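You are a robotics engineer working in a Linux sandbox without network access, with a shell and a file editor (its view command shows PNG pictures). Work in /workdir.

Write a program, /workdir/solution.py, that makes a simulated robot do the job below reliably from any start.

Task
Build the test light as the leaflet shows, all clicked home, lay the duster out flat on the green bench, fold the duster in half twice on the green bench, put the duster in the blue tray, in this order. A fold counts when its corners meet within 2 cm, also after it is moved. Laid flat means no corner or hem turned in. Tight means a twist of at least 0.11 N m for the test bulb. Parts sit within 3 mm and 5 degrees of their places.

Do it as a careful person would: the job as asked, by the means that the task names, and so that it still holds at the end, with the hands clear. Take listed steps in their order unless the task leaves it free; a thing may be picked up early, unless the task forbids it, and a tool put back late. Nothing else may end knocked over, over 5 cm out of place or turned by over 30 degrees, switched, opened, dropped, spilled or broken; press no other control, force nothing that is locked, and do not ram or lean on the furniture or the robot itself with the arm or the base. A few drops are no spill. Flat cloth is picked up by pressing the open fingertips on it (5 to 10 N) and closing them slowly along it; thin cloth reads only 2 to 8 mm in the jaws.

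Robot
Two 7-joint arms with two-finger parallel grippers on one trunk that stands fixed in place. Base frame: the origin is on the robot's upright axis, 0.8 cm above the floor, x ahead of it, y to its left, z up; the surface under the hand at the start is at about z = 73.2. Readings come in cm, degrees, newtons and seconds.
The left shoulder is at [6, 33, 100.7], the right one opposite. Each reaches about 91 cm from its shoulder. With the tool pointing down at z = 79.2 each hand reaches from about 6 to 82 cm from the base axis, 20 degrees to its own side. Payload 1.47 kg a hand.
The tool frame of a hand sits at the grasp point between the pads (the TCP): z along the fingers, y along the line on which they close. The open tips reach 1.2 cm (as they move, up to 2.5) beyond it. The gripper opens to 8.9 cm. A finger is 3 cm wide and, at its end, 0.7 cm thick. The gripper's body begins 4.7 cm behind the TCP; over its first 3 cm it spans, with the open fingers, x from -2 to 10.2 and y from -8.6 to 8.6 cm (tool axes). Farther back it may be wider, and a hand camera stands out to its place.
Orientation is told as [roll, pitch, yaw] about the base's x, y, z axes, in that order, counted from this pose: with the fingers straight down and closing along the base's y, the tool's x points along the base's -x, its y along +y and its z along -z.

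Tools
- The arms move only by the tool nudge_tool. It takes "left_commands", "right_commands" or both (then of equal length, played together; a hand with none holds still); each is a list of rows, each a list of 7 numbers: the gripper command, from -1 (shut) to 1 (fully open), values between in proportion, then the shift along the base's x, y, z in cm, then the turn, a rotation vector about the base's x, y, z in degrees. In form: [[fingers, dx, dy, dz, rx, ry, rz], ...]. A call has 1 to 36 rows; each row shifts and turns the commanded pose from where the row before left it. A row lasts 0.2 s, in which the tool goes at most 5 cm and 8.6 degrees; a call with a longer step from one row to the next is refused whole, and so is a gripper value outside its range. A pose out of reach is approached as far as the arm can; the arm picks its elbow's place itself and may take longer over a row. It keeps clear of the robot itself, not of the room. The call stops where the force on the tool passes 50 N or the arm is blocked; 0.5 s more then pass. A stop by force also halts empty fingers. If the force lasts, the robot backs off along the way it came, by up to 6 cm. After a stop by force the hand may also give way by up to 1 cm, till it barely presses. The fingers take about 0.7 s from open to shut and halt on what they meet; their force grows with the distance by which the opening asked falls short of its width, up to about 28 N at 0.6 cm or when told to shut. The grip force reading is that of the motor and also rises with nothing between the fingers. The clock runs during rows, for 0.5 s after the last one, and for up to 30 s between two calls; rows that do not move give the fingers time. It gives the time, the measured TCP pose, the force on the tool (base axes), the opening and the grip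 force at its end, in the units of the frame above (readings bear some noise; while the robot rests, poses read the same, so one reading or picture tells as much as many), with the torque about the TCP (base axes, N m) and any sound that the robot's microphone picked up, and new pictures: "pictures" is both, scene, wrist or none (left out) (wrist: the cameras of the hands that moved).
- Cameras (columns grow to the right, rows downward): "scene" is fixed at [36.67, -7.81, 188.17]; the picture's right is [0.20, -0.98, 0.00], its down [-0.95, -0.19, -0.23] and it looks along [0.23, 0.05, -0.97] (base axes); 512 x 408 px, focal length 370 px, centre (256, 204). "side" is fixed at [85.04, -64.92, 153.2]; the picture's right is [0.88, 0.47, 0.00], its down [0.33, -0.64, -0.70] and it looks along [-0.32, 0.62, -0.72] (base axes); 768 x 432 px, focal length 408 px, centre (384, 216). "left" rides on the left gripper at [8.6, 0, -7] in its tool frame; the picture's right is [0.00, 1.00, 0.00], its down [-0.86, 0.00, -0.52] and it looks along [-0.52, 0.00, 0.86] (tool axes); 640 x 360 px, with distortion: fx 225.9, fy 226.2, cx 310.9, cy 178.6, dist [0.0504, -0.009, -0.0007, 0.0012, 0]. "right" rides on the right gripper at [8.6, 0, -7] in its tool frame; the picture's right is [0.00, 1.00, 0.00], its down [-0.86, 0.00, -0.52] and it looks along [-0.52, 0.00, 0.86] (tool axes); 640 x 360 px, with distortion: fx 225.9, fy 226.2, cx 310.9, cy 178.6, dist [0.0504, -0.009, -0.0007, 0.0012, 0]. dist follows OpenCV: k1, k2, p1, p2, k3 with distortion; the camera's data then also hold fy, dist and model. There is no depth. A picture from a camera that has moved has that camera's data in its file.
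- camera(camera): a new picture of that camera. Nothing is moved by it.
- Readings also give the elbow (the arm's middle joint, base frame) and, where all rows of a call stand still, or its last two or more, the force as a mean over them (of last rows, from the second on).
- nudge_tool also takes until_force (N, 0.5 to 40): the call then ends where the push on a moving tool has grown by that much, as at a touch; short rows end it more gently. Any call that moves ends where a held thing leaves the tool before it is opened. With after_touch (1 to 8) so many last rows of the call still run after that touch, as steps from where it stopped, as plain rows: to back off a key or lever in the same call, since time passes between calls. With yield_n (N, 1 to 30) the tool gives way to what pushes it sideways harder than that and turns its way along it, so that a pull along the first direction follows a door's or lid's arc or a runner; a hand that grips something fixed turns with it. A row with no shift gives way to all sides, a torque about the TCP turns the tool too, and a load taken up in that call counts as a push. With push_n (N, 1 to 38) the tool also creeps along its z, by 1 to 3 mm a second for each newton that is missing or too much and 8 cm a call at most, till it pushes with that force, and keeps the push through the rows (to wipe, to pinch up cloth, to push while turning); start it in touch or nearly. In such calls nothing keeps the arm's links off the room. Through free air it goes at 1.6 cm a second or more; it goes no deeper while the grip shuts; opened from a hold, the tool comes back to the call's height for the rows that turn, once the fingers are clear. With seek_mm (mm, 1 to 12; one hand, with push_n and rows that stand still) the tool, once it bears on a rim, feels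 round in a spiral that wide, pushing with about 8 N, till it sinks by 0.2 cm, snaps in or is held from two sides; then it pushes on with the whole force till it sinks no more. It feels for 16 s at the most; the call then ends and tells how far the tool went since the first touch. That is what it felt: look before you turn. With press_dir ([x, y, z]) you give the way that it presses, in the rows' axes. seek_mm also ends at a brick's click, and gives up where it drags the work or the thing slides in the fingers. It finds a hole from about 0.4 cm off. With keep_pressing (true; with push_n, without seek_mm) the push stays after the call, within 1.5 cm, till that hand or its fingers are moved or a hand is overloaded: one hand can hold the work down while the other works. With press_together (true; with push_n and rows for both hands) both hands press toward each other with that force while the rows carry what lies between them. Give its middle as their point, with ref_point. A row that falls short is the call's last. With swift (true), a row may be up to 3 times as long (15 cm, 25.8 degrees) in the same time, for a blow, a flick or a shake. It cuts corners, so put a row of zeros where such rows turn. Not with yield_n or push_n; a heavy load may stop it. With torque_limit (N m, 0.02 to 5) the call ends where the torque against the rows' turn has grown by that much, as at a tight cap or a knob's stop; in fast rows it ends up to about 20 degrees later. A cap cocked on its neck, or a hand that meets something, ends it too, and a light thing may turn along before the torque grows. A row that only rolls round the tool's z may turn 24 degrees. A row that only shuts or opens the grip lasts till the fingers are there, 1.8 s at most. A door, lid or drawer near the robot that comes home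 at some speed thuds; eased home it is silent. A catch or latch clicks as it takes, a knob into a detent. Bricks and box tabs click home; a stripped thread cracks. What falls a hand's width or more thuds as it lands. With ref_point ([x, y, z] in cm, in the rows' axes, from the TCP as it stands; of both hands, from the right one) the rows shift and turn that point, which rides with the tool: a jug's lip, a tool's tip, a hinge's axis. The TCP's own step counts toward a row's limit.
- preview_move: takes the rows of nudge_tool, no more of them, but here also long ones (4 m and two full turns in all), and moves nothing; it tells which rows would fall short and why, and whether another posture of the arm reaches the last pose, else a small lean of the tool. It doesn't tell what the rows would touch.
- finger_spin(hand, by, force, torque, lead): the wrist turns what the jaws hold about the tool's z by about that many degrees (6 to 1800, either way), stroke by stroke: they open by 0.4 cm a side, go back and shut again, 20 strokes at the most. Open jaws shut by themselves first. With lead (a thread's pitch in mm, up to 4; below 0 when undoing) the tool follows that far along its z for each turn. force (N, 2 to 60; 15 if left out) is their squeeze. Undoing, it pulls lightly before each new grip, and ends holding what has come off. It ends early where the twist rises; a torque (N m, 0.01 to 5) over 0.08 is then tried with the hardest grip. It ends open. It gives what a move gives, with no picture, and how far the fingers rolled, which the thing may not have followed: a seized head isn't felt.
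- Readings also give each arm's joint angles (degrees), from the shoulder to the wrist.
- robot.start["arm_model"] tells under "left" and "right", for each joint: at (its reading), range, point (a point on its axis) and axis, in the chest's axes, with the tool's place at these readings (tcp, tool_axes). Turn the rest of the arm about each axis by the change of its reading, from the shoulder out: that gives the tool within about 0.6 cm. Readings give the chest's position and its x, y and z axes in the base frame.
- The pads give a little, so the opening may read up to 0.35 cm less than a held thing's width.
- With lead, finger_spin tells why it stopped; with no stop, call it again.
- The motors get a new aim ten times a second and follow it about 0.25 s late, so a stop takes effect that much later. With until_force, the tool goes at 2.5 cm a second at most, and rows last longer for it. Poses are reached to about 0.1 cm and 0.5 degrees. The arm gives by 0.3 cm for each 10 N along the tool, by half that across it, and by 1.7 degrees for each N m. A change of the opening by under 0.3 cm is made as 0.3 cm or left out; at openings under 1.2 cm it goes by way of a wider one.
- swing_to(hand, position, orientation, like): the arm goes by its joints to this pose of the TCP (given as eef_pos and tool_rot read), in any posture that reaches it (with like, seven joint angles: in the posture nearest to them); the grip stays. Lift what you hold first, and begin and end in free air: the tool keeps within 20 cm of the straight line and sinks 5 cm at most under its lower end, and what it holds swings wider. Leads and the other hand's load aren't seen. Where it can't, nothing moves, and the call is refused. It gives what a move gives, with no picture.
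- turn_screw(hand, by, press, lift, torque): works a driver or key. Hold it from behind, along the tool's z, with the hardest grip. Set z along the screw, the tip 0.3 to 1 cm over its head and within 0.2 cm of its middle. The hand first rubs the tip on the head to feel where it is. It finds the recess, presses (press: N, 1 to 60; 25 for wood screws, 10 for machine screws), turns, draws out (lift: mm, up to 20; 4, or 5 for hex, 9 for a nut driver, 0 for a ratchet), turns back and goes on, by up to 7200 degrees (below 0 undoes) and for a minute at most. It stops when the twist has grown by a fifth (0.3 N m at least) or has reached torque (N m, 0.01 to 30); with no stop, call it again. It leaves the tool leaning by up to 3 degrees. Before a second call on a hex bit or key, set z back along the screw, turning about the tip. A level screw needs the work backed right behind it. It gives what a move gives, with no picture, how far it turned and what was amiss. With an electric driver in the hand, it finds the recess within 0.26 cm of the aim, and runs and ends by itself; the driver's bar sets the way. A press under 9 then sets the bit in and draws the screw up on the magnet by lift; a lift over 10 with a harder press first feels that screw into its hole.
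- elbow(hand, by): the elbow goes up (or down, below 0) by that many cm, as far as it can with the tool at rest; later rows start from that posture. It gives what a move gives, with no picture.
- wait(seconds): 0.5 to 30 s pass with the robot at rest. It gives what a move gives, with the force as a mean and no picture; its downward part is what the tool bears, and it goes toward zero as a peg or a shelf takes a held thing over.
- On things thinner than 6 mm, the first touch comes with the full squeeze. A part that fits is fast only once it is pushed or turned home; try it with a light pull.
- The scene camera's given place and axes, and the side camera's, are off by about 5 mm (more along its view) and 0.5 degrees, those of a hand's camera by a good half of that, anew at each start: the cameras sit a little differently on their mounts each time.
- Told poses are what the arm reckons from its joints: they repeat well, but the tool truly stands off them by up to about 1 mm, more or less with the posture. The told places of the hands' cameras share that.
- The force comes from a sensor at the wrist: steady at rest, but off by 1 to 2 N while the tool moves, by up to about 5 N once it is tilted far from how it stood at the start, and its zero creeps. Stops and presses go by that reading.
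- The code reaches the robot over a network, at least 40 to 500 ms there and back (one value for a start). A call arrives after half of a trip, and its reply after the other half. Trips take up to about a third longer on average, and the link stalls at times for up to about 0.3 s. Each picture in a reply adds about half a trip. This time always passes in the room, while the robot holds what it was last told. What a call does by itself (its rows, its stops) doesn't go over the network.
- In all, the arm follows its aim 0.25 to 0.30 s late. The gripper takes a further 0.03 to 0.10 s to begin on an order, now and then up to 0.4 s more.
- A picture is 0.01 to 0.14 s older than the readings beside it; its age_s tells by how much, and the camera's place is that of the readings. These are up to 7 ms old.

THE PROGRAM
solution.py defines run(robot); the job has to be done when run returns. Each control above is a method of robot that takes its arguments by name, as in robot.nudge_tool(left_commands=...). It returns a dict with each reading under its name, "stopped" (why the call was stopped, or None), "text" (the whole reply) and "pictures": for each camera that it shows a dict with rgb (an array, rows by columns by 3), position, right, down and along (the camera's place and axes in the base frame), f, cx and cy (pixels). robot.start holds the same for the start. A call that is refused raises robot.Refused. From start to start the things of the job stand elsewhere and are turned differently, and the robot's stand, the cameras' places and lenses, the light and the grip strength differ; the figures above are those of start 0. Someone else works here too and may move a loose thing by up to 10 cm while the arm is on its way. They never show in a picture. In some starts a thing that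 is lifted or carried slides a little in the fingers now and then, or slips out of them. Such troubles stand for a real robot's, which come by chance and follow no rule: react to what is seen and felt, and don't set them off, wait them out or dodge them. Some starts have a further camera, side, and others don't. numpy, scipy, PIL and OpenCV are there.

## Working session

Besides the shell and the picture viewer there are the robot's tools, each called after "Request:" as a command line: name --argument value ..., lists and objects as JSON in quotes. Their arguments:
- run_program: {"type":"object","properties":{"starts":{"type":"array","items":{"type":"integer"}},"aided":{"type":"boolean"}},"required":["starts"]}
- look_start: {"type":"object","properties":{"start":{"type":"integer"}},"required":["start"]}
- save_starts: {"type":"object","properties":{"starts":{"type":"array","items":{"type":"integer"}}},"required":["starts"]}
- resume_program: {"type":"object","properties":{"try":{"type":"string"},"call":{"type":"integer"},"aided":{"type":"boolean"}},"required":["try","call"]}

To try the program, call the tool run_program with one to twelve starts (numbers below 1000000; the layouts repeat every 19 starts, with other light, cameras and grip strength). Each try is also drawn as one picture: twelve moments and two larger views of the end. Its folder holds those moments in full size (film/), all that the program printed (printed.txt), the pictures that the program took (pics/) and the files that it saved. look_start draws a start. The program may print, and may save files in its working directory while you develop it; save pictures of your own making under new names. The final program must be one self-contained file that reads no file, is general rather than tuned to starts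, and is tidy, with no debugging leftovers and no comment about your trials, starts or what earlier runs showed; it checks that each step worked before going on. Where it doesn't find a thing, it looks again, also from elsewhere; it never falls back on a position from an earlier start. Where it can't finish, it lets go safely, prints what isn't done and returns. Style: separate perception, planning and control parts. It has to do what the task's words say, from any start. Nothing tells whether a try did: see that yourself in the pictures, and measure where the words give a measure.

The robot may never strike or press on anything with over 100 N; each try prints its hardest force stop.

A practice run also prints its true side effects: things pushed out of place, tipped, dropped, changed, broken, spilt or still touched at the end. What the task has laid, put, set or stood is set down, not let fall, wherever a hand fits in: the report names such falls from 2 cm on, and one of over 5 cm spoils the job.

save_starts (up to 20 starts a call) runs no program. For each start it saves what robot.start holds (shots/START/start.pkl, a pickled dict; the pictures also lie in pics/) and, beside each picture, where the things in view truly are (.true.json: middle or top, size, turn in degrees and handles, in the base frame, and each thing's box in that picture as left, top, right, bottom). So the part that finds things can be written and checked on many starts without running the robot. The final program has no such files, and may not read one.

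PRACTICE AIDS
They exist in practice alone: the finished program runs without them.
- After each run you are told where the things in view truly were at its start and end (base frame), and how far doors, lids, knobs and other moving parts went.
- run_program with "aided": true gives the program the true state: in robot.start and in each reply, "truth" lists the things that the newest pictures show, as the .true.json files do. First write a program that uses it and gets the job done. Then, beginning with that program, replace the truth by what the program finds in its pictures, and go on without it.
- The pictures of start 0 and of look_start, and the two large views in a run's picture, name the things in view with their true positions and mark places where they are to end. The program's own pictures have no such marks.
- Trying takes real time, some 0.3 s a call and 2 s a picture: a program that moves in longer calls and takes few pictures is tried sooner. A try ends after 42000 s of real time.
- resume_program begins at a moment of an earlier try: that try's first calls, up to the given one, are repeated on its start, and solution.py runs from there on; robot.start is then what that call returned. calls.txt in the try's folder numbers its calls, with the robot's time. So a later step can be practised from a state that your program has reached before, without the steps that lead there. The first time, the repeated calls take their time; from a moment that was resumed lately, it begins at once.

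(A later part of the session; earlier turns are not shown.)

```bash
cd /workdir && cat src/30_cloth.py | head -50; grep -n "def support" -A6 src/10_models.py; grep -n "def resting" -A8 src/10_models.py; grep -n "^HOLDER\|^RING\|^BULB" -A2 src/10_models.py; sed -n 632,644p runs/168_start145/calls.txt | tr '\n' ';'; grep -c refused runs/168_start145/log.txt
```

```text
class Outline:
    """The outline of the duster or the tray, seen from above."""

    CELL = 0.125

    def __init__(self, places, patch, seen):
        contour = max(cv2.findContours(patch.astype(np.uint8), cv2.RETR_EXTERNAL, cv2.CHAIN_APPROX_NONE)[0], key=len)[:, 0]
        disc = (length(grid((-2.5, -2.5), (2.5, 2.5), self.CELL)) <= 2.5).astype(np.float32)
        edge = contour[:, 1], contour[:, 0]
        self.points, self.middle, self.area = places[edge], places[patch].mean(0), patch.sum() * self.CELL ** 2
        self.hidden = self.points[~ndimage.binary_erosion(seen, iterations=4, border_value=1)[edge]]
        sums = cv2.filter2D(at_height(places, 1) * patch[..., None], -1, disc / disc.sum())[edge]
        self.sharpness = 1 - 2 * sums[:, 2]
        self.inward = unit(sums[:, :2] / sums[:, 2:] - self.points)
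        self.yaw = cv2.minAreaRect(self.points.astype(np.float32))[2]

    @classmethod
    def find(cls, views, colour, height, low, high):
        """The largest patch of that colour within the rectangle, or None."""
        places = grid(low, high, cls.CELL)
        points = at_height(places, height)
        own = sum(view.sample(view.colours[colour], points) for view in views)
        seen = sum(view.sample(view.unhidden, points) for view in views)
        patches, count = ndimage.label(ndimage.binary_opening(own > 0.5 * seen))
        sizes = np.bincount(patches.ravel())[1:] * cls.CELL ** 2
        if not count or sizes.max() < 40:
            return None
        return cls(places, ndimage.binary_fill_holes(patches == np.argmax(sizes) + 1), seen > 0.5)

    def axes(self, direction=(1, 0)):
        """The direction of the sides that is nearest to the given one, and the one to the left of it."""
        yaw = self.yaw + 90 * np.round((bearing(direction) - self.yaw) / 90)
        return heading(np.array([yaw, yaw + 90]))

    def corners(self, direction=(1, 0)):
        """The corners as seen along that direction, indexed [behind or ahead, left or right]."""
        diagonals = np.array([[(-1, 1), (-1, -1)], [(1, 1), (1, -1)]]) @ self.axes(direction)
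        return self.points[np.argmax(diagonals @ self.points.T, -1)]

    def corner_near(self, place, direction):
        """The corner within 9 cm of the place that points in that direction, or None."""
        near = self.points[length(self.points - place) < 9]
        return near[np.argmax(near @ direction)] if len(near) else None

    def spans(self, direction=(1, 0)):
        """Where the outline begins and ends along that direction, from its middle, in six lanes from left to right."""
        along, across = self.axes(direction) @ (self.points - self.middle).T
        lanes = np.linspace(across.max() - 2.2, across.min() + 2.2, 6)
        return np.array([np.percentile(along[np.abs(across - lane) < 0.5], (25, 75)) for lane in lanes])

151:def support(places):
152-    """The height of what a part rests on: the board's top or the bench."""
153-    return np.all(np.abs(np.asarray(places)[..., :2]) < BOARD_SIZE[:2] / 2, -1) * BOARD_SIZE[2]
154-
155-
156-def is_in_seat(part, pose):
157-    """Whether the part stands in its seat, be it clicked home or not."""
112:    def resting(self, place, yaw, tilt):
113-        """Its pose on the bench top; when it lies, its foot points along `yaw`."""
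114-        rotation = turn(UP * (yaw - 90)) @ turn([tilt, 0, 0])
115-        lowest = (self.corners @ rotation[2]).min()
116-        return pose_of(at_height(place[:2] - rotation[:2, 2] * self.size[2] / 2, -lowest), rotation)
117-
118-    def reversed(self, pose):
119-        """The lying pose turned end for end."""
120-        return pose_of(self.middle(pose), turn(UP * 180)) @ shifted(pose, -self.middle(pose))
12:BULB_PITCH = 0.36
13-TIGHT_TWIST = 0.11  # N m.
14-DUSTER_SIDE = 27.4
--
129:HOLDER = Part("bulb holder", [lathe((0, 1.9), (1.8, 1.9)), lathe((1.8, 1.65), (4, 1.65))], "brown",
130-              pose_of((0, 5.2, 2.2)), 3.3)
131:RING = Part("skirt ring", tube(1.8, 2.3, 0, 1.8), "pale", pose_of((0, 5.2, 4.0)), 1.4,
132-            is_marked=False, tilts=(0,), seat_floor=0.15, seat_depth=2.2)
133:BULB = Part("test bulb", [lathe((0, 0.6), (0.2, 1.25), (2.4, 1.25)), lathe((2.4, 1.3), (4.6, 2.03)), GLOBE], "pale",
134-            pose_of((0, 5.2, 4.75)), GLOBE_HEIGHT, is_marked=False, tilts=(0, 80), seat_depth=1.45)
135-SWITCH = Part("switch", [slab(4, 2.2, 0, 2.0), slab(2.4, 1.3, 2.0, 2.3)], "pale",
632 1111.0 s swing_to;633 1113.0 s nudge_tool;634 1114.2 s wait;635 1114.4 s camera;636 1116.6 s nudge_tool;637 1118.4 s nudge_tool;638 1119.9 s nudge_tool;639 1121.4 s nudge_tool;640 1124.8 s swing_to;641 1126.5 s nudge_tool;642 1127.7 s wait;643 1127.8 s camera;644 1129.6 s nudge_tool;0
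```

```bash
cd /workdir && cat > /tmp/e.py <<'E'
import sys; sys.path.insert(0,'dev')
from ed import *
sub('26','''    def fit(self, place):
        """The likeliest way in which the part rests at about that place, and by how much it beats the next one."""''','''    def fit(self, place, level=None):
        """The likeliest way in which the part rests at about that place, and by how much it beats the next one."""''')
sub('26','''yaw, tilt), support(place)) for''','''yaw, tilt), level or support(place)) for''')
sub('75','''                free = max((finder.refine(finder.refine(guess), resting=False) for guess in (pose, resting)), key=finder.overlap)
''','''                guesses = [pose, resting] + ([finder.fit(middle, HOLDER_TOP)[0]] if on_board else [])
                free = max((finder.refine(finder.refine(guess), resting=False) for guess in guesses), key=finder.overlap)
''')
sub('10','''RING = Part(''','''HOLDER_TOP = HOLDER.seat[2, 3] + HOLDER.size[2]
RING = Part(''')
block('75','''        """Looks closely where the part should be; if''','''        self.scene.poses[part] = part.seat
        if not''','''        """Looks closely where the part should be; if it isn't there, ever more widely, under the duster and in its seat."""
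        last_seen = part.middle(self.scene.poses[part])[:2] if part in self.scene.poses else np.array([0, 15])
        searches = (None, False), (self.hand, False), (self.hand, True), (self.cell.other(self.hand), True)
        for hand, wide in searches:
            if hand:
                self.hand = self.cell.use(hand)
                if wide:
                    self.uncover(last_seen)
                self.cell.survey(hand, wide)
            if part in self.scene.poses and self.inspect(part):
                return
''')
sub('75','''    def inspect(self, part):''','''    def uncover(self, place):
        """Slides the duster away from the place, if it lies near enough to hide a part that was there."""
        try:
            views = [self.cell.look(self.hand, slab(24, 24, 0, 1) + at_height(place + (0, y), 0), 27) for y in (0, 14)]
            duster = Outline.find(views, "yellow", 1, place - 30, place + 30)
            if duster and length(duster.points - place).min() < 10:
                self.scene.update_clutter(views, ground=("green", "yellow"))
                space, hem = self.scene.space(more=[self.hand.stands]), duster.points[np.argmin(length(duster.points - place))]
                start, end = hem + np.outer((6, 16), unit(duster.middle - hem))
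                self.hand.drag(space, plan_turn(space, self.hand, start, [end], 0), TURN_OPENING)
        except Mishap as mishap:
            print(f"Looking under the duster: {mishap}.")

    def inspect(self, part):''')
block('80','''    def drag(self, space, poses, opening):''','''    def fold_first''','')
sub('80','self.drag(','self.hand.drag(',0)
sub('60','''    def raise_elbow(self''','''    def drag(self, space, poses, opening):
        """Comes down on cloth from the first pose, slides it through the next ones under a light push, and goes up to the last."""
        self.travel(space, poses[0], opening)
        Team(self).slide(poses[1:-1, None])
        self.move(raised(self.pose, 2), poses[-1], step=3)

    def raise_elbow(self''')
sub('28','''        self.update_edges(views)
        self.clutter = find_clutter(views, self.pieces(), self.low, self.high)
''','''        self.update_edges(views)
        self.update_clutter(views)
''')
sub('28','''        self.clutter = find_clutter(views, self.pieces(), self.low, self.high)
''','''        self.update_clutter(views)

    def update_clutter(self, views, ground=("green",)):
        known = self.pieces() + ([] if self.tray is None else [apply(self.tray, TRAY)])
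        self.clutter = find_clutter(views, known, self.low, self.high, ground)
''')
sub('28','''        self.clutter = find_clutter(views, self.pieces() + [apply(self.tray, TRAY)], self.low, self.high, ("green", "yellow"))
''','''        self.update_clutter(views, ground=("green", "yellow"))
''')
sub('28','''low, high, ground=("green",)):''','''low, high, ground):''')
sub('28','''self.poses, self.fitted, self.tray = {}, [], None''','''self.poses, self.fitted, self.tray, self.clutter = {}, [], None, None''')
E
python /tmp/e.py; cat > dev/d2.py <<'E'
LIMIT[0]=600
def run(robot):
    try:
        c=load_state(robot,'/workdir/runs/168_start145/switch.state'); c.parked=[c.right]; b=Builder.__new__(Builder)
        b.cell,b.scene,b.sounds,b.main,b.hand,b.doubted,b.heard=c,c.scene,c.link.sounds,c.right,c.left,[],len(c.link.sounds)
        b.fit(FUSE)
    except Exception as e: log('EXC',repr(e),[(f.name,f.lineno) for f in traceback.extract_tb(e.__traceback__) if f.name!='g'][-6:])
after(Hand,'drag',lambda h,x,s,P,o:log('drag',P[1,:3,3],P[-2,:3,3],tr(FUSE,h)))
E
./build.sh dev/trace.py dev/w1.py dev/d2.py; for r in 158_start88 165_start107 168_start126; do grep -A6 "STATE switch" runs/$r/log.txt | cut -c1-130; done
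```

```text
 429 STATE switch #250 t426
 459 inspect #273 v45 bridge True [ 5.08 14.13  0.7 ] t90 y107 true [ 5.   14.06  0.56] t90
 463  plan right 0>0 w3.6 o5.4 grip[0.  1.9 2.8] to [-9.9 31. ]
 484  took #280 3.6
 495  over #285 v47 [0.02 0.04 1.52] true [-11.01  30.97   2.06] t90
 498  set True 1 [0.03 0.02 0.01] [ 0.14 -0.33  0.7 ]
 511 inspect #298 v50 bridge True [-10.9   31.07   0.7 ] t90 y1 true [-10.91  30.95   0.56] t90
 531 STATE switch #251 t488
 541 inspect #260 v42 bridge True [ 5.19 13.93  0.49] t29 y-175 true [ 5.08 14.15  0.59] t90
 575  plan right None
 578  plan left 29>1 w3.6 o5.4 grip[-0.23 -1.07  3.33] to [ 2.  -5.8]
 626 inspect #281 v47 bridge True [ 5.05 14.21  0.7 ] t90 y108 true [ 5.15 14.12  0.85] t90
 631  plan left 0>0 w3.6 o5.4 grip[0.  1.9 2.8] to [-8.1 18.2]
 649  took #289 3.6
 627 STATE switch #293 t599
 652 inspect #312 v49 bridge True [ 5.1  14.12  0.7 ] t90 y108 true [ 5.09 14.1   0.69] t90
 655  plan right 0>0 w3.6 o5.4 grip[0.  1.9 2.8] to [-9.5 33.3]
 675  took #320 3.6
 684  over #325 v51 [-0.01 -0.02  1.5 ] true [-10.28  32.56   2.19] t90
 687  set True 1 [0.01 0.03 0.05] [-0.08  0.12  0.3 ]
 702 inspect #338 v54 bridge True [-10.21  32.63   0.7 ] t90 y46 true [-10.26  32.66   0.69] t90
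```

Request:
resume_program --try "168_start145" --call 639 --aided true

```text
start 145: the program ran to its end; ended at 1345 s after 151 calls; force stops 0; side effects: none; picture: runs/170_start145/film.png
truly, at the start (base frame, cm): skirt ring middle [38.7, -24.3, 74.7], turned -28.0 degrees; bulb holder middle [60.7, -13.9, 75.8], turned -117.0 degrees; test bulb middle [69.2, -13.1, 75.7], turned 78.0 degrees; switch module middle [48.0, -17.3, 74.9], turned -175.0 degrees; fuse bridge middle [55.5, 4.9, 74.5], turned 29.0 degrees; pilot neon middle [69.2, -2.9, 74.5], turned -84.0 degrees; probe terminal middle [38.8, -2.8, 74.5], turned 172.0 degrees; duster middle [53.1, 16.5, 75.4], its own corners [[43.3, 20.3, 73.9], [48.2, 11.2, 73.9], [52.7, 5.4, 73.9], [59.4, 22.8, 73.9]], 35% lying open; green bench top [69.0, -25.7, 73.8], turned -79.0 degrees; blue tray top [40.4, 43.6, 74.2], turned -79.0 degrees; solder reel middle [58.0, -40.0, 78.1], turned -79.0 degrees; folded beige shorts middle [55.2, -43.2, 76.2], turned -78.0 degrees; folded beige shorts middle [53.7, -45.0, 74.5], turned -81.0 degrees; red tape middle [53.2, -49.6, 77.9], turned -79.0 degrees
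truly, at the end (base frame, cm): skirt ring middle [52.3, -4.8, 78.7], turned 59.0 degrees; bulb holder middle [52.2, -4.8, 78.0], turned -36.0 degrees; test bulb middle [52.2, -4.8, 81.7], turned 78.0 degrees; switch module middle [53.3, -10.4, 77.1], turned -79.0 degrees; fuse bridge middle [56.2, -15.2, 77.1], turned 101.0 degrees; pilot neon middle [69.2, -2.9, 74.5], turned -84.0 degrees; probe terminal middle [38.8, -2.8, 74.5], turned 172.0 degrees; duster middle [53.7, 24.4, 74.9], its own corners [[43.0, 29.9, 73.8], [48.4, 19.7, 73.9], [52.1, 16.0, 74.0], [61.3, 29.3, 73.9]], 35% lying open; green bench top [69.0, -25.7, 73.8], turned -79.0 degrees; blue tray top [40.4, 43.6, 74.2], turned -79.0 degrees; blue tray middle [40.4, 43.6, 75.2], turned -79.0 degrees; solder reel middle [58.0, -40.0, 78.1], turned -79.0 degrees; folded beige shorts middle [55.2, -43.2, 76.2], turned -78.0 degrees; folded beige shorts middle [53.7, -45.0, 74.5], turned -81.0 degrees; leaflet middle [87.4, -0.7, 87.0], turned -80.0 degrees; red tape middle [53.2, -49.6, 77.9], turned -79.0 degrees
```

```bash
cd /workdir; cut -c1-200 runs/169_*/log.txt | head -30; sed -n '/ folder /,$p' runs/168_start126/log.txt | cut -c1-200 | tail -14;  sed -n '/ folder /,$p' runs/168_start111/log.txt | cut -c1-160 | head -24
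```

```text
1240 look 126 #607 f0 0.96 v94 1 a0.96 [-4.7 27.6] 
1269   at edge #615 [-24.   36.9  -0.7] [-24.1   9.9   0.2] 5.6 5.4
1273   plan l-24:0/15:-12>30 r-24:0/15:10>30 w-180 c29
1285   scoop #619 l 0.15 0.0 y35 z 4.4
1297 PRINT #621 The duster: its hem wasn't caught well; looking again.
1299    # 622 nudge_tool STOPPED stopped in row 4 (left hand): the arm was blocked (forearm on something outside); the commanded pose is now the measured one
1308 look 126 #628 f0 0.95 v97 0 a0.92 [-10.3  23.6] 
1332 look 126 #637 f0 0.99 v98 1 a0.99 [ 1.4 29.6] 
1363   at edge #645 [-23.7  36.5  -1.2] [-23.7   9.6   0.1] 4.3 5.4
1367   plan l-24:0/15:-12>30 r-0:0/15:10>30 w-180 c26
1380   scoop #649 l 0.2 0.15 y35 z 3.7
1434   hem #656 [-7. 27.] [[-4.8, 1.0], [-2.2, 1.2]] true [[-4.9, 14.8, 0.1], [-2.2, -12.6, 0.4]] [-1.   0.1  3.4] [0.3 0.  0.1]
1465 look 126 #663 f1 3.07 v103 0 a0.85 [-15.3  27. ] [12.4 10.1] [26.9 26.8] [[-3.2, -6.1, -5.5, -4.9], [-13.3, 12.3, 13.1, -14.1], [2.5, 1.0, 0.2, 0.1]]
1465 EXC Done() [('run', 2515), ('run', 2355), ('do_job', 2346), ('finish', 2165), ('look', 2529)]
1180 folder #708 [-1.5  26.66] [-2.45 54.31] [-22.5 -60. ] [47.5 67.9]
1184 look 111 #711 f0 0.29 v113 0 a0.29 [ 4.9 29.6] 
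1213 look 111 #723 f0 0.42 v115 0 a0.39 [ 8.5 31.9] 
1254 look 111 #735 f0 0.46 v117 0 a0.45 [-9.9 18.2] 
1326    # 739 nudge_tool STOPPED stopped in row 13 (left hand): the force on the tool passed its limit at 60 N (the readings are from after the stop); the comma
1337 look 111 #747 f0 0.55 v119 0 a0.54 [ 1.6 18.1] 
1363 look 111 #756 f0 0.55 v120 0 a0.55 [-8.3 30.7] 
1387 look 111 #768 f0 0.75 v122 0 a0.76 [ 2.  32.5] 
1411 look 111 #780 f0 0.95 v124 0 a0.97 [-5.9 25.7] 
1411 PRINT #780 The duster: there is no room to turn it; looking again.
1416 look 111 #786 f0 0.95 v126 0 a0.96 [-5.8 25.7] 
1433 look 111 #795 f0 0.96 v127 1 a0.97 [-6.7 26.6] 
1474   at edge #803 [-23.9  43.7  -0.6] [-24.1  16.2   0.2] 4.9 4.1
1477   plan l+-17:0/15:-12>24r r+0:0/20:10>30 w0 c21
1489   scoop #807 l 0.0 0.17 y42 z 3.8 1.2
1496 PRINT #809 The duster: its hem wasn't caught well; looking again.
1507 look 111 #819 f0 0.97 v131 0 a0.97 [-10.5  29.5] 
1529 look 111 #831 f0 0.95 v133 0 a0.96 [ 0.9 30.7] 
1550 look 111 #843 f0 0.97 v135 0 a0.98 [-4.8 25. ] 
1569 look 111 #855 f0 0.97 v137 1 a0.98 [ 0.8 23.3] 
1614   at edge #863 [-23.7  43.8   0.3] [-23.8  17.    0.4] 5.3 4.1
1617   plan l+-17:0/15:-12>24r r+0:0/20:10>30 w0 c20
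1627   scoop #867 l 0.17 0.17 y42 z 3.9 1.6
1660   hem #874 [-12.  27.] [[-1.1, -3.0], [1.1, -2.5]] true [[-1.4, 10.8, 0.1], [1.0, -16.4, 0.1]] [ 1.4 -0.   2.2] [-0.3  0.  -0.1]cut: 'runs/169_*/log.txt': No such file or directory
```

```bash
cd /workdir && grep -E "drag|PRINT|inspect|STATE" runs/170_*/log.txt | cut -c1-150; cat f1.sh; cat > /tmp/e.py <<'E'
import sys; sys.path.insert(0,'dev')
from ed import *
sub('55','''        self.cost = (self.roll ** 2 + self.last_roll ** 2 / 2) / 75 + (25 - self.lean) / 3 + (10 - self.last_lean) / 8
''','''        self.dip = min(FULL_OPENING * heading(self.lean)[1] - PAD_HALF_WIDTH * abs(heading(self.roll)[1]) - 0.3, 2.3)
        self.cost = ((self.roll ** 2 + self.last_roll ** 2 / 2) / 100 + (25 - self.lean) / 4 + (10 - self.last_lean) / 8
                     + 12 * (2.3 - self.dip) ** 2)
''')
block('55','''        dip = min(FULL_OPENING''','''        stations = zip(runs, heights, [max''','''        edge = self.overhang - 0.3
        low = min(self.dip * heading(self.lean)[1], edge) - 0.3
        under = min(edge - low, 0.75)
        runs = -0.8, low, low + under, edge + 0.3, 2.65, 2.9, 3.4, 3.5
        heights = 1.6, -self.dip, min(1.4 * under - self.dip, -1.15), 1.3, 1.3, 1.3, 1.3, 1.4
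''')
sub('55','(25, 20, 15), (10, 0, -12)','(25, 20, 17.5, 15), (10, 0, -12)')
E
python /tmp/e.py; ./build.sh; python /tmp/d4.py 168_start126/c607 168_start111/c795 168_start121/$(ls runs/168_start121 | grep '^c[0-9]' | sed -n 5p | sed 's/.state//') | cut -c1-170
```

```text
 864 inspect #4 v1 bridge False [ 5.12 13.92  1.07] t0 y15 true [ 5.46 15.96  0.64] t90
 910 drag [ 5.83 20.    2.12] [ 7.02 29.93  2.12] true [ 6.24 18.97  0.64] t90
 972 inspect #78 v22 bridge True [ 6.22 18.96  0.7 ] t90 y155 true [ 6.24 18.97  0.64] t90
1002 inspect #100 v26 bridge True [-2.77 25.08  0.7 ] t90 y45 true [-2.78 25.07  0.64] t90
1037 inspect #123 v30 bridge True [-2.63 25.14  1.07] t0 y-50 true [-2.8  24.97  1.04] t0
1074 STATE bridge #147 t1345
./build.sh; (python dev/fold1.py 0 1 2 3 4 5 6 7 8 > /tmp/a.txt & python dev/fold1.py 9 10 11 12 13 14 15 16 17 18 > /tmp/b.txt; wait); cat /tmp/a.txt /tmp/b.txt
168_start126/c607 [array([-38.27,  51.1 ,  25.84]), array([-50.74, -13.68,  25.89])] l-24,0/17,-12>30 r-10,0/17,10>24 -7,27 w-180 c32
y24  R: r+0:0/25:10 c0, r+-10:0/20:10 c2, r+10:0/20:10 c6, r+-17:0/17:10 c7, r-10:0/17:10 c8, r+17:0/17:10 c11, r-17:0/17:10 c11,
    l-24:0/17:-12 c15 [0, 0, 0, 0, 1, 0, 1]
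    l-17:0/17:-12 c25 [0, 0, 0, 0, 1, 0, 1]
y27  R: r+0:0/25:10 c0, r+-10:0/20:10 c2, r-0:0/15:10 c6, r+10:0/20:10 c6, r+-17:0/17:10 c7, r+17:0/17:10 c11, r-17:0/17:10 c11,
    l-24:0/17:-12 c27 [0, 0, 1, 0, 0, 0, 1]
y30  R: r+0:0/25:10 c0, r+-10:0/20:10 c2, r-0:0/15:10 c6, r+10:0/20:10 c6, r+-17:0/17:10 c7, r+17:0/17:10 c11, r-17:0/17:10 c11,
168_start111/c795 [array([-39.18,  31.66,  26.02]), array([-53.28, -32.79,  26.11])] l+-17,0/17,-12>24r r+0,0/20,10>30 -12,27 w0 c20
y24  R: r+0:0/25:10 c0, r+10:0/20:10 c2, r+-10:0/20:10 c2, r-0:0/17:10 c4, r-10:0/17:10 c5, r+-17:0/17:10 c7, r--10:0/15:10 c9,
y27  R: r+0:0/25:10 c0, r+10:0/20:10 c2, r+-10:0/20:10 c2, r-0:0/17:10 c4, r-10:0/17:10 c5, r--10:0/17:10 c6, r+17:0/17:10 c11,
    l+-24:0/17:-12 c16 [1, 1, 1, 1, 1, 1, 1]
y30  R: r+0:0/20:10 c1, r+10:10/20:10 c3, r-0:0/17:10 c4, r-10:10/17:10 c5, r+17:17/17:10 c12, r-17:17/17:10 c13, r-24:24/17:10 c18,
    l+-17:0/17:-12 c11 [1, 1, 1, 1, 1, 1, 1]
    l+-24:0/17:-12 c15 [1, 1, 1, 1, 1, 1, 1]
168_start121/c554 [array([-36.91,  50.82,  27.35]), array([-49.2 , -13.99,  27.4 ])] l-17,0/17,-12>30 r-10,0/17,10>24 -7,27 w-180 c28
y24  R: r+0:0/25:10 c0, r+-10:0/20:10 c2, r+10:0/20:10 c6, r+-17:0/17:10 c7, r-10:0/17:10 c8, r-17:0/17:10 c11, r+17:0/17:10 c11,
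    l-17:0/17:-12 c10 [0, 0, 0, 0, 1, 1, 0]
    l-24:0/17:-12 c15 [0, 0, 0, 0, 1, 1, 0]
    l-10:0/20:-12 c24 [0, 0, 0, 0, 1, 1, 0]
y27  R: r+0:0/25:10 c0, r+-10:0/20:10 c2, r+10:0/20:10 c6, r+-17:0/17:10 c7, r-17:0/17:10 c11, r+17:0/17:10 c11, r+-24:0/17:10 c11,
    l-24:0/17:-12 c15 [0, 0, 0, 0, 1, 0, 0]
    l-17:0/17:-12 c29 [0, 0, 0, 0, 1, 0, 0]
y30  R: r+0:0/25:10 c0, r+-10:0/20:10 c2, r+10:0/20:10 c6, r+-17:0/17:10 c7, r-17:0/17:10 c11, r+17:0/17:10 c11, r+-24:0/17:10 c11,
    l-24:0/17:-12 c31 [0, 0, 0, 0, 1, 0, 0]
```

```bash
cd /workdir && grep -n "def gripper_boxes" -A22 src/10_models.py; grep -n "^STAND\|^OTHER_ARM" -A1 src/10_models.py; cat > /tmp/d6.py <<'E'
import sys; sys.path.insert(0,'dev')
from st import *
for st,y in (('168_start126/c607',23.5),('168_start111/c795',30)):
  c,S=state(st); P=FoldPlanner(S,c.hands); hem=at_height(np.array((P.edge-1.45,y)),0)
  for h,aside in zip(c.hands,(12,-12)):
    sp=P.spaces[h]; print(st,h.side,'base x of hem',apply(h.frame,hem+(0,aside,0))[0].round(1))
    for facing,roll in itertools.product((1,-1),(-17,-10,0,10,17,24)):
        out=[]
        for lean in (17.5,20,22.5,25):
            s=Scoop(h,1.45,aside,facing,roll,0,lean,-12 if h is c.left else 10); T=s.taking(hem,BACK)
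            out.append('%4.0f/%4.1f'%(sp.strain(h,T).max(),sp.clearance(T,FULL_OPENING).min()))
        if not all('inf' in o for o in out) and (h is c.left or facing<0 and y<25): print('  ',facing,'%3d'%roll,*out)
E
python /tmp/d6.py
```

```text
40:def gripper_boxes(opening):
41-    """Low and high corners of boxes round one half of the gripper; the other half is mirrored in y."""
42-    tip, pad = tip_reach(opening), opening / 2
43-    return np.array([[(-PAD_HALF_WIDTH, pad, tip - 4), (PAD_HALF_WIDTH, pad + 0.68, tip)],
44-                     [(-0.9, pad, tip - 4), (0.9, pad + 1.25, tip - 0.85)],
45-                     [(-1.4, pad, tip - 5.2), (1.4, pad + 2.4, tip - 3.9)],
46-                     [(-1.3, 0.6 * pad, -8.5), (1.3, min(pad + 4.9, 8.6), tip - 5.2)],
47-                     [(-3.4, -1, -26), (3.4, 5.1, -4.3)],
48-                     [(-6, -1, -26), (5, 3.5, -7.4)],
49-                     [(5, -1, -12), (11.8, 1.9, -6)]])
50-
51-
52-def box(low, high):
53-    return np.array(list(itertools.product(*zip(low, high))), float)
54-
55-
56-def slab(size_x, size_y, bottom, top):
57-    return box((-size_x / 2, -size_y / 2, bottom), (size_x / 2, size_y / 2, top))
58-
59-
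60-def lathe(*profile, angles=range(0, 360, 15)):
61-    """Corners of a body turned about z from (height, radius) pairs."""
62-    return np.concatenate([at_height(heading(np.array(angles)) * radius, z) for z, radius in profile])
145:STAND = skin([box((0, -14, -31), (9.7, 14, -26.7)), slab(12, 12, -26.7, 6)], 1.5)  # An arm's foot, from its shoulder.
146:OTHER_ARM = np.concatenate([STAND, skin([lathe((-16, 10.5), (14, 10.5))], 1.5)])
147-GRIPPER_SKIN = skin([box(*corners) * [1, side, 1] for corners in gripper_boxes(0) for side in (1, -1)], 1)
168_start126/c607 left base x of hem 23.0
   -1  17   15/ 1.6   15/ 0.1   15/-0.4   15/-0.9
   -1  24    1/ 1.2    1/-0.3    1/-1.3    1/-1.8
168_start126/c607 right base x of hem 27.5
   -1  10    5/ 1.9  inf/ 0.8  inf/ 0.4  inf/-0.1
   -1  17    4/ 1.6    4/ 0.1    4/-0.4    4/-0.9
   -1  24    0/ 1.2    0/-0.3    0/-1.3    4/-1.8
168_start111/c795 left base x of hem 18.7
   1 -17    2/ 1.2    2/ 0.1    2/-0.4    2/-0.9
168_start111/c795 right base x of hem 23.8
```

View /workdir/shots/12/pics/000_scene.png

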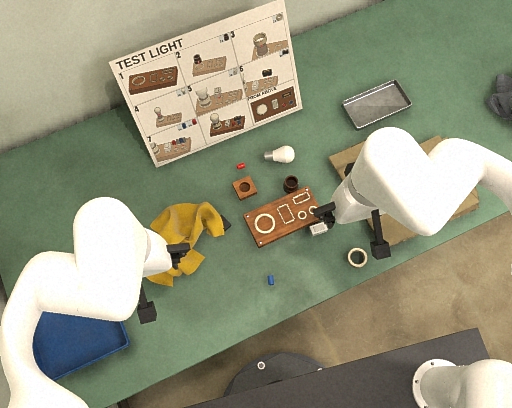

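```bash
cd /workdir && wc -l src/*.py && cat src/55_fold.py
```

```text
   119 src/00_head.py
   179 src/10_models.py
   124 src/20_view.py
    65 src/24_board.py
    90 src/26_parts.py
   107 src/28_bench.py
    80 src/30_cloth.py
    62 src/40_arm.py
   166 src/45_space.py
   219 src/50_grasp.py
   278 src/55_fold.py
   291 src/60_hand.py
    97 src/70_cell.py
   287 src/75_build.py
   200 src/80_duster.py
    26 src/90_run.py
  2390 total
def cloth_poses(space, hand, tips, attitudes, opening, margin=0.5):
    """The easiest poses that bring the fingertips' lowest edge through the points, or None, and their cost.

    `attitudes` offers an azimuth, a lean and a cost for the whole way.
    Off the surface, the hand leans along its arm where that eases its reach.
    """
    best, lowest, easings = None, np.inf, np.array([0, 8, -8, 16, -16, 26, -26, 38, -38])
    leans = easings[:, None, None] * heading(hand.outward(tips)) * (tips[:, 2:] > 1)
    for azimuth, lean, cost in sorted(attitudes, key=lambda offer: offer[2]):
        if cost >= lowest:
            break
        rotations = np.array([[attitude(azimuth, lean + more) for more in row] for row in leans])
        to_middle = UP * np.abs(rotations[..., 2, :1]) + at_height(lean / max(length(lean), 12), 0)
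        poses, chosen = tips_at(tips + PAD_HALF_WIDTH * to_middle, rotations, opening), []
        costs = space.strain(hand, poses.reshape(-1, 4, 4)).reshape(poses.shape[:2]) / 2 + np.abs(easings)[:, None] / 24
        for station in range(len(tips)) if cost + costs.min(0).sum() < lowest else ():
            choice, effort = space.cheapest(poses[:, station, None], costs[:, station], opening, margin, 1.2, lowest - cost)
            if choice is None:
                break
            chosen, cost = chosen + [poses[choice, station]], cost + effort
        if len(chosen) == len(tips):
            best, lowest = np.array(chosen), cost
    return best, lowest


def plan_tug(space, hand, duster, way, goal):
    """Poses that press on the duster's corner that points that way, and drag it to the goal or as near as is clear."""
    liking = duster.points @ unit(way) + 10 * duster.sharpness
    for _ in range(6):
        index = np.argmax(liking)
        start = duster.points[index] + 1.4 * duster.inward[index]
        liking[length(duster.points - start) < 2.5] = -np.inf
        outward = heading(hand.outward(start))
        attitudes = [(bearing(goal - start) + flip + angle, outward * lean, abs(angle) / 30 + abs(lean) / 8)
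                     for flip in (0, 180) for angle in (0, 30, -30, 60, -60, 90) for lean in (0, 12, -12, 24, -24, 36)]
        for share in (1, 0.9, 0.8, 0.6):
            way_along = np.linspace(start, start + share * (goal - start), 6)
            tips = at_height(way_along[[0, *range(6), -1]], [7] + [PRESS_HEIGHT] * 6 + [7])
            poses, _ = cloth_poses(space, hand, tips, attitudes, TUG_OPENING, margin=0.8)
            if poses is not None and space.clearance(hand.way(poses[1], poses[-2], 1), TUG_OPENING).min() > 0.6:
                return poses[[0, 1, -2, -1]]
    raise Mishap("there is no room to drag it")


def plan_turn(space, hand, middle, places, angle):
    """Poses that press on the duster's middle and slide it through the places. They turn it by the angle on the first leg."""
    course = [*np.linspace(middle, places[0], 5), *places[1:]]
    tips = at_height([middle, *course, places[-1]], [7] + [PRESS_HEIGHT] * len(course) + [7])
    offers = [tips_at(tips, np.array([attitude(azimuth) for azimuth in azimuths]), TURN_OPENING)
              for azimuths in np.arange(0, 360, 20)[:, None] + np.interp(range(len(tips)), (1, 5), (0, angle))
              if keeps_off_stops(hand, tips, azimuths)]
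    choice, _ = space.best(hand, offers, np.zeros(len(offers)), TURN_OPENING, 0.5)
    if choice is None:
        raise Mishap("there is no room to turn it")
    return np.delete(offers[choice], (2, 3, 4), 0)


def keeps_off_stops(hand, places, azimuths):
    """Whether the wrist can follow the azimuths through the places without unwinding."""
    return np.ptp(np.round((azimuths - hand.outward(places)) / 360)) == 0


def easiest(plans):
    return min(filter(None, plans), key=lambda plan: plan.cost, default=None)


@dataclass
class Scoop:
    """How a hand takes a hem that juts over the bench's front edge, `aside` of its middle, with the camera `facing` left or right.

    The lower finger dips below the edge, meets the hem and turns it up, so that the fingers take all layers by their faces.
    To spare its arm, the hand may dip with a `roll` to the left, and shut with another roll and less of a `lean`.
    Two hands `toe` the hem the way that it is to fall, or its slack middle may flop back.
    """

    hand: object
    overhang: float
    aside: float
    facing: int
    roll: float
    last_roll: float
    lean: float
    last_lean: float
    toe: float = 0

    OPENINGS, RELEASE = (8.8, 8.8, 8.8, 8.8, 2.6, 1.3, 0, 0), (0, 0, 0, 0, 1.3, 4.2, 4.2)
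    LANDING_STYLES = ((18, 30, 0), (32, 30, 0), (11, 30, 0), (14, 24, 0), (14, 24, 12), (14, 24, -12),
                      (11, 18, 0), (32, 18, 0), (11, 18, 12), (11, 18, -12), (7, 12, 0), (4, 6, 0))

    def __post_init__(self):
        self.dip = min(FULL_OPENING * heading(self.lean)[1] - PAD_HALF_WIDTH * abs(heading(self.roll)[1]) - 0.3, 2.3)
        self.cost = ((self.roll ** 2 + self.last_roll ** 2 / 2) / 100 + (25 - self.lean) / 4 + (10 - self.last_lean) / 8
                     + 12 * (2.3 - self.dip) ** 2)

    def poses(self, hem, along, stations, way_up=1, rolls=(), toe=0):
        """The tool poses for stations: the lower fingertip's run from the hem along the duster, its height, lean and opening."""
        runs, heights, leans, openings = np.transpose(stations)[..., None]
        left, rolls = way_up * heading(bearing(along) + 90), [*rolls] + [self.last_roll] * len(runs)
        rotations = np.array([turn(at_height(-way_up * lean * left, 0)) @ attitude(bearing(self.facing * left) + toe, roll * left)
                              for lean, roll in zip(leans, rolls)])
        across = rotations[:, :, 1] * np.sign(rotations[0, :2, 1] @ along)
        tips = hem + at_height(runs * along + self.aside * left, 0) + heights * UP
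        return tips_at(tips + across * openings / 2, rotations, openings)

    def taking(self, hem, along, onward=()):
        """The poses that take the hem and go on through the runs and heights."""
        edge = self.overhang - 0.3
        low = min(self.dip * heading(self.lean)[1], edge) - 0.3
        under = min(edge - low, 0.75)
        runs = -0.8, low, low + under, edge + 0.3, 2.65, 2.9, 3.4, 3.5
        heights = 1.6, -self.dip, min(1.4 * under - self.dip, -1.15), 1.3, 1.3, 1.3, 1.3, 1.4
        stations = zip(runs, heights, [max(self.last_lean, 0), self.lean, self.lean, 14, *[self.last_lean] * 4], self.OPENINGS)
        return self.poses(hem, along, [*stations, *((*station, min(self.last_lean, 0), 0) for station in onward)], rolls=[self.roll] * 4)

    def landing(self, hem, along, way_up, early_lean, lean, roll, toe, approach):
        """The poses that come through the runs and heights, lay the hem down and slip out from under it."""
        runs, heights = (8.3, 4.3, 2.3, 2.1, 0.9, -1.8, -1.1), (8.8, 5, 2.5, 1, 1, 1, 7)
        stations = zip(runs, heights, [0.8 * lean] + [lean] * 5 + [0.7 * lean], self.RELEASE)
        rolls = self.last_roll + np.repeat((0, roll), (len(approach), len(runs)))
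        return self.poses(hem, along, [*((*station, early_lean, 0) for station in approach), *stations], way_up, rolls, toe * way_up)

    def landings(self, hem, along, way_up, approach=()):
        """Landings that differ in lean, roll and toe, and their costs. A hem that is to fall to the back can do without toe."""
        styles = [(*style, toe) for style in self.LANDING_STYLES for toe in {self.toe, 0}]
        costs = [(not 0.5 * lean < early < lean) + (30 - lean) ** 2 / 40 + abs(roll) / 12 + (toe != self.toe) * (15 if way_up > 0 else 1)
                 for early, lean, roll, toe in styles]
        return [self.landing(hem, along, way_up, *style, approach) for style in styles], np.array(costs)

    def pressing(self, hem, along):
        """The pose in which the fingertips are about to press on the duster beside its hem."""
        lean = min(self.last_lean, 0)
        return self.poses(hem, along, [(self.overhang + 1.3, PRESS_HEIGHT - 2.2 * heading(lean)[1], lean, TUG_OPENING)])[0]


def keep_apart(scoops):
    """Whether two hands keep clear of each other while they take a hem."""
    lefts, rights = (scoop.taking((0, 0, 0), BACK)[3::4] for scoop in scoops)
    return all(Space(apply(left, GRIPPER_SKIN), np.inf).clearance([right], 0)[0] > 0.5 for left, right in zip(lefts, rights))


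@dataclass
class Carry:
    """How the hands take a hem, their way from there, and how they lay the duster down. Each station has a pose for each hand."""

    scoops: list
    taking: np.ndarray
    way: np.ndarray
    landing: np.ndarray
    start: np.ndarray
    hem: np.ndarray
    along: np.ndarray
    way_up: int
    cost: float


class FoldPlanner:
    """Plans the carries that begin at the bench's front edge, where the arms' stands are in the way."""

    def __init__(self, scene, hands):
        self.scene, self.hands, self.edge, self.spaces = scene, hands, scene.low[0], {}
        for hand in hands:
            self.spaces[hand] = scene.space(more=[hand.stands])
            self.spaces[hand].straight_wrist_cost = 4

    def room(self, middle, sides):
        """How far a duster with these sides lies from the nearest obstacle."""
        body = grid(middle - np.divide(sides, 2), middle + np.divide(sides, 2), 1)
        return self.spaces[self.hands[0]].tree.query(at_height(body, 0.5))[0].min()

    def scoops(self, hand, hem, aside=0):
        """The easiest ways for the hand to take a hem whose middle is there: one for each facing and roll."""
        is_far = abs(hem[1] + aside - hand.shoulder[1]) > 50
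        ways = itertools.product((1, -1), (0, 10, -10, 17, -17, 24, -24, 30, -30), (25, 20, 17.5, 15), (10, 0, -12))
        offers = [Scoop(hand, self.edge - hem[0], aside, facing, roll, roll * is_far, *leans) for facing, roll, *leans in ways]
        space, takings, found = self.spaces[hand], np.array([offer.taking(at_height(hem, 0), BACK) for offer in offers]), set()
        poses, which = np.unique(takings.reshape(-1, 4, 4), axis=0, return_inverse=True)
        costs = space.strain(hand, poses)[which.reshape(len(offers), -1)].max(1) + [offer.cost for offer in offers]
        for index in np.argsort(costs)[:np.isfinite(costs).sum()]:
            kind = offers[index].facing, offers[index].roll
            if kind not in found and space.clearance(takings[index], FULL_OPENING).min() > 0.3:
                found.add(kind)
                offers[index].cost = costs[index]
                yield offers[index]

    def best(self, hand, options, costs, opening, roomy=0.6, lowest=np.inf):
        """The cheapest of the options that the hand can follow, and its cost."""
        costs = np.where([keeps_off_stops(hand, poses[:, :3, 3], bearing(poses[:, :3, 0])) for poses in options], costs, np.inf)
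        choice, cost = self.spaces[hand].best(hand, options, costs, opening, 0.2, roomy, lowest)
        return (options[0], np.inf) if choice is None else (options[choice], cost)

    def carry(self, scoops, start, along, onward, approach, landings, roomy=0.6):
        """The easiest carry, or None. The runs and heights of `onward` and `approach` lead from the scoops to the landing.

        Each landing offers a place for the hem, the direction in which the duster lies from there, its way up and a cost.
        """
        start, best = at_height(start, 0), None
        rises = [scoop.taking(start, along, onward) for scoop in scoops]
        effort = sum(self.best(scoop.hand, [rise], scoop.cost, FULL_OPENING)[1] for scoop, rise in zip(scoops, rises))
        for hem, way, way_up, cost in sorted(landings, key=lambda landing: landing[3]):
            paths, cost, lowest = [], cost + effort + 1 - way_up * way @ along, best.cost if best else np.inf
            for scoop, rise in zip(scoops, rises):
                if cost < lowest:
                    falls, costs = scoop.landings(hem, way, way_up, approach)
                    options = [np.concatenate([scoop.hand.way(rise[-1], fall[0], 9, 48)[11:-1:12], fall]) for fall in falls]
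                    fall, cost = self.best(scoop.hand, options, cost + costs, Scoop.RELEASE[-1], roomy, lowest)
                    paths.append(np.concatenate([rise, fall[3:]]))
            if cost < lowest:
                legs = np.split(np.stack(paths, 1), [len(Scoop.OPENINGS), -len(Scoop.RELEASE)])
                best = Carry(scoops, *legs, start, hem[:2], way, way_up, cost)
        return best

    def landing(self, carry, offsets):
        """The landing with as much of each hand's offset as keeps it clear."""
        shares, paths = np.array([1, 0.75, 0.5, 0]), []
        for scoop, offset in zip(carry.scoops, offsets):
            options, costs = zip(*(scoop.landings(at_height(carry.hem + share * offset, 0), carry.along, carry.way_up) for share in shares))
            costs = costs + 20 * (1 - shares[:, None]) * length(offset)
            paths.append(self.best(scoop.hand, np.concatenate(options), costs.ravel(), Scoop.RELEASE[-1])[0])
        return np.stack(paths, 1)

    def putting_back(self, carry):
        """The end of a landing right where the hem was taken, with as much lean as comes easily."""
        paths = []
        for scoop in carry.scoops:
            leans = np.array([scoop.last_lean, 18, 24, 30])
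            options = [scoop.landing(carry.start, BACK, 1, lean, lean, 0, 0, ())[3:] for lean in leans]
            paths.append(self.best(scoop.hand, options, (30 - leans) / 6, Scoop.RELEASE[-1])[0])
        return np.stack(paths, 1)

    def first_fold(self, width, overhang):
        """Both hands let the duster hang from its near corners, lay its lower half down and bring their hem back over it."""
        limits = BOARD_SIZE[1] / 2 + width / 2 + 0.8, apply(self.scene.tray, TRAY)[:, 1].min() - width / 2 - 0.8
        hang, landings, carries = DUSTER_SIDE - GRIP_DEPTH, [], []
        approach = np.array([(0, 2.8), (0, 1.5), (4, -0.8), (8, -3.7), (15.5, -12.5)]) + (-HEM_RUN, hang)
        for way_up, depth, aside in itertools.product((1, -1), (10, 13, 16, 20, 24, 28), (0, -2, 2)):
            middle = np.array([self.edge + depth + way_up, np.mean(limits) + aside])
            if self.room(middle, (width / 2 + 2, width)) > 0.5:
                hem = at_height(middle - way_up * BACK * width / 4, 0)
                landings.append((hem, way_up * BACK, way_up, depth / 8 + abs(aside) + max(self.edge + 8 - hem[0], 0)))
        for inset, y in itertools.product(CORNER_INSETS, np.linspace(*limits, 3)):
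            start, cost = (self.edge - overhang, y), 5 * (inset - CORNER_INSETS[0])
            if any(carry and carry.cost < cost + 5 for carry in carries):
                break
            pairs = itertools.product(self.scoops(self.hands[0], start, width / 2 - inset),
                                      self.scoops(self.hands[1], start, CORNER_INSETS[0] - width / 2))
            for pair in itertools.islice(filter(keep_apart, sorted(pairs, key=lambda pair: pair[0].cost + pair[1].cost)), 2):
                pair[0].toe, pair[1].toe = -25, 25
                offers = [(*landing[:3], landing[3] + cost) for landing in landings]
                carries.append(self.carry(pair, start, BACK, [(7, 4), (12, 10)], approach, offers, roomy=2))
        return easiest(carries)

    def second_fold(self, ends):
        """One hand takes the strip's near end over to its far end. If that is far off, it draws the strip nearer as it rises."""
        back = unit(ends[0] - ends[1])
        scoops = [scoop for hand in self.hands for scoop in itertools.islice(self.scoops(hand, ends[0]), 2)]
        return easiest(self.carry([scoop], ends[0], -back, [(5.4 - pull / 2, 5), (8.5 - pull, 10), (13.7 - pull, 10.5)], [],
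                                  [(at_height(ends[1] + max(pull - 2.3, 0) * back, 0), back, -1, pull ** 2 / 30)])
                       for scoop in scoops for pull in (0, 6, 10, 14))

    def stow(self, ends, aside):
        """The hand beside the tray lays the folded duster in it with its crease first. Turning it over would shift its layers."""
        hand, tray, size = self.hands[0], self.scene.tray, DUSTER_SIDE / 2
        landings = [(at_height(tray[:2, 3] - (size / 2 - 1.3) * way, TRAY_FLOOR), way, way_up, 8 * (1 - way_up))
                    for way in heading(bearing(tray[:3, 0]) + np.arange(0, 360, 90)) for way_up in (1, -1)]
        return easiest(self.carry([scoop], ends[0], unit(ends[1] - ends[0]), [(5.4, 5), (9, 10), (size, 17)], [(size, 17), (size, 13)],
                                  landings) for scoop in itertools.islice(self.scoops(hand, ends[0], aside), 2))

    def scooping_place(self, plan, size):
        """Where at the front edge the plan is easiest to carry out, for a duster of that length, even if it lies a little aside."""
        ys, costs = np.arange(0, self.scene.tray[1, 3], 2), []
        places = np.stack([np.full_like(ys, self.edge - THICK_OVERHANG - 0.15 + size / 2), ys], 1)
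        for place in places:
            is_free = self.room(place, (size, DUSTER_SIDE / 2)) > 0.7
            carry = is_free and plan(place + np.outer((-size / 2, size / 2), BACK))
            costs.append(carry.cost if carry else 50 if is_free else 100)
        return places[1 + np.argmin(np.convolve(costs + np.abs(ys - ys.mean()) / 8, (1, 3, 1), "valid"))]
```

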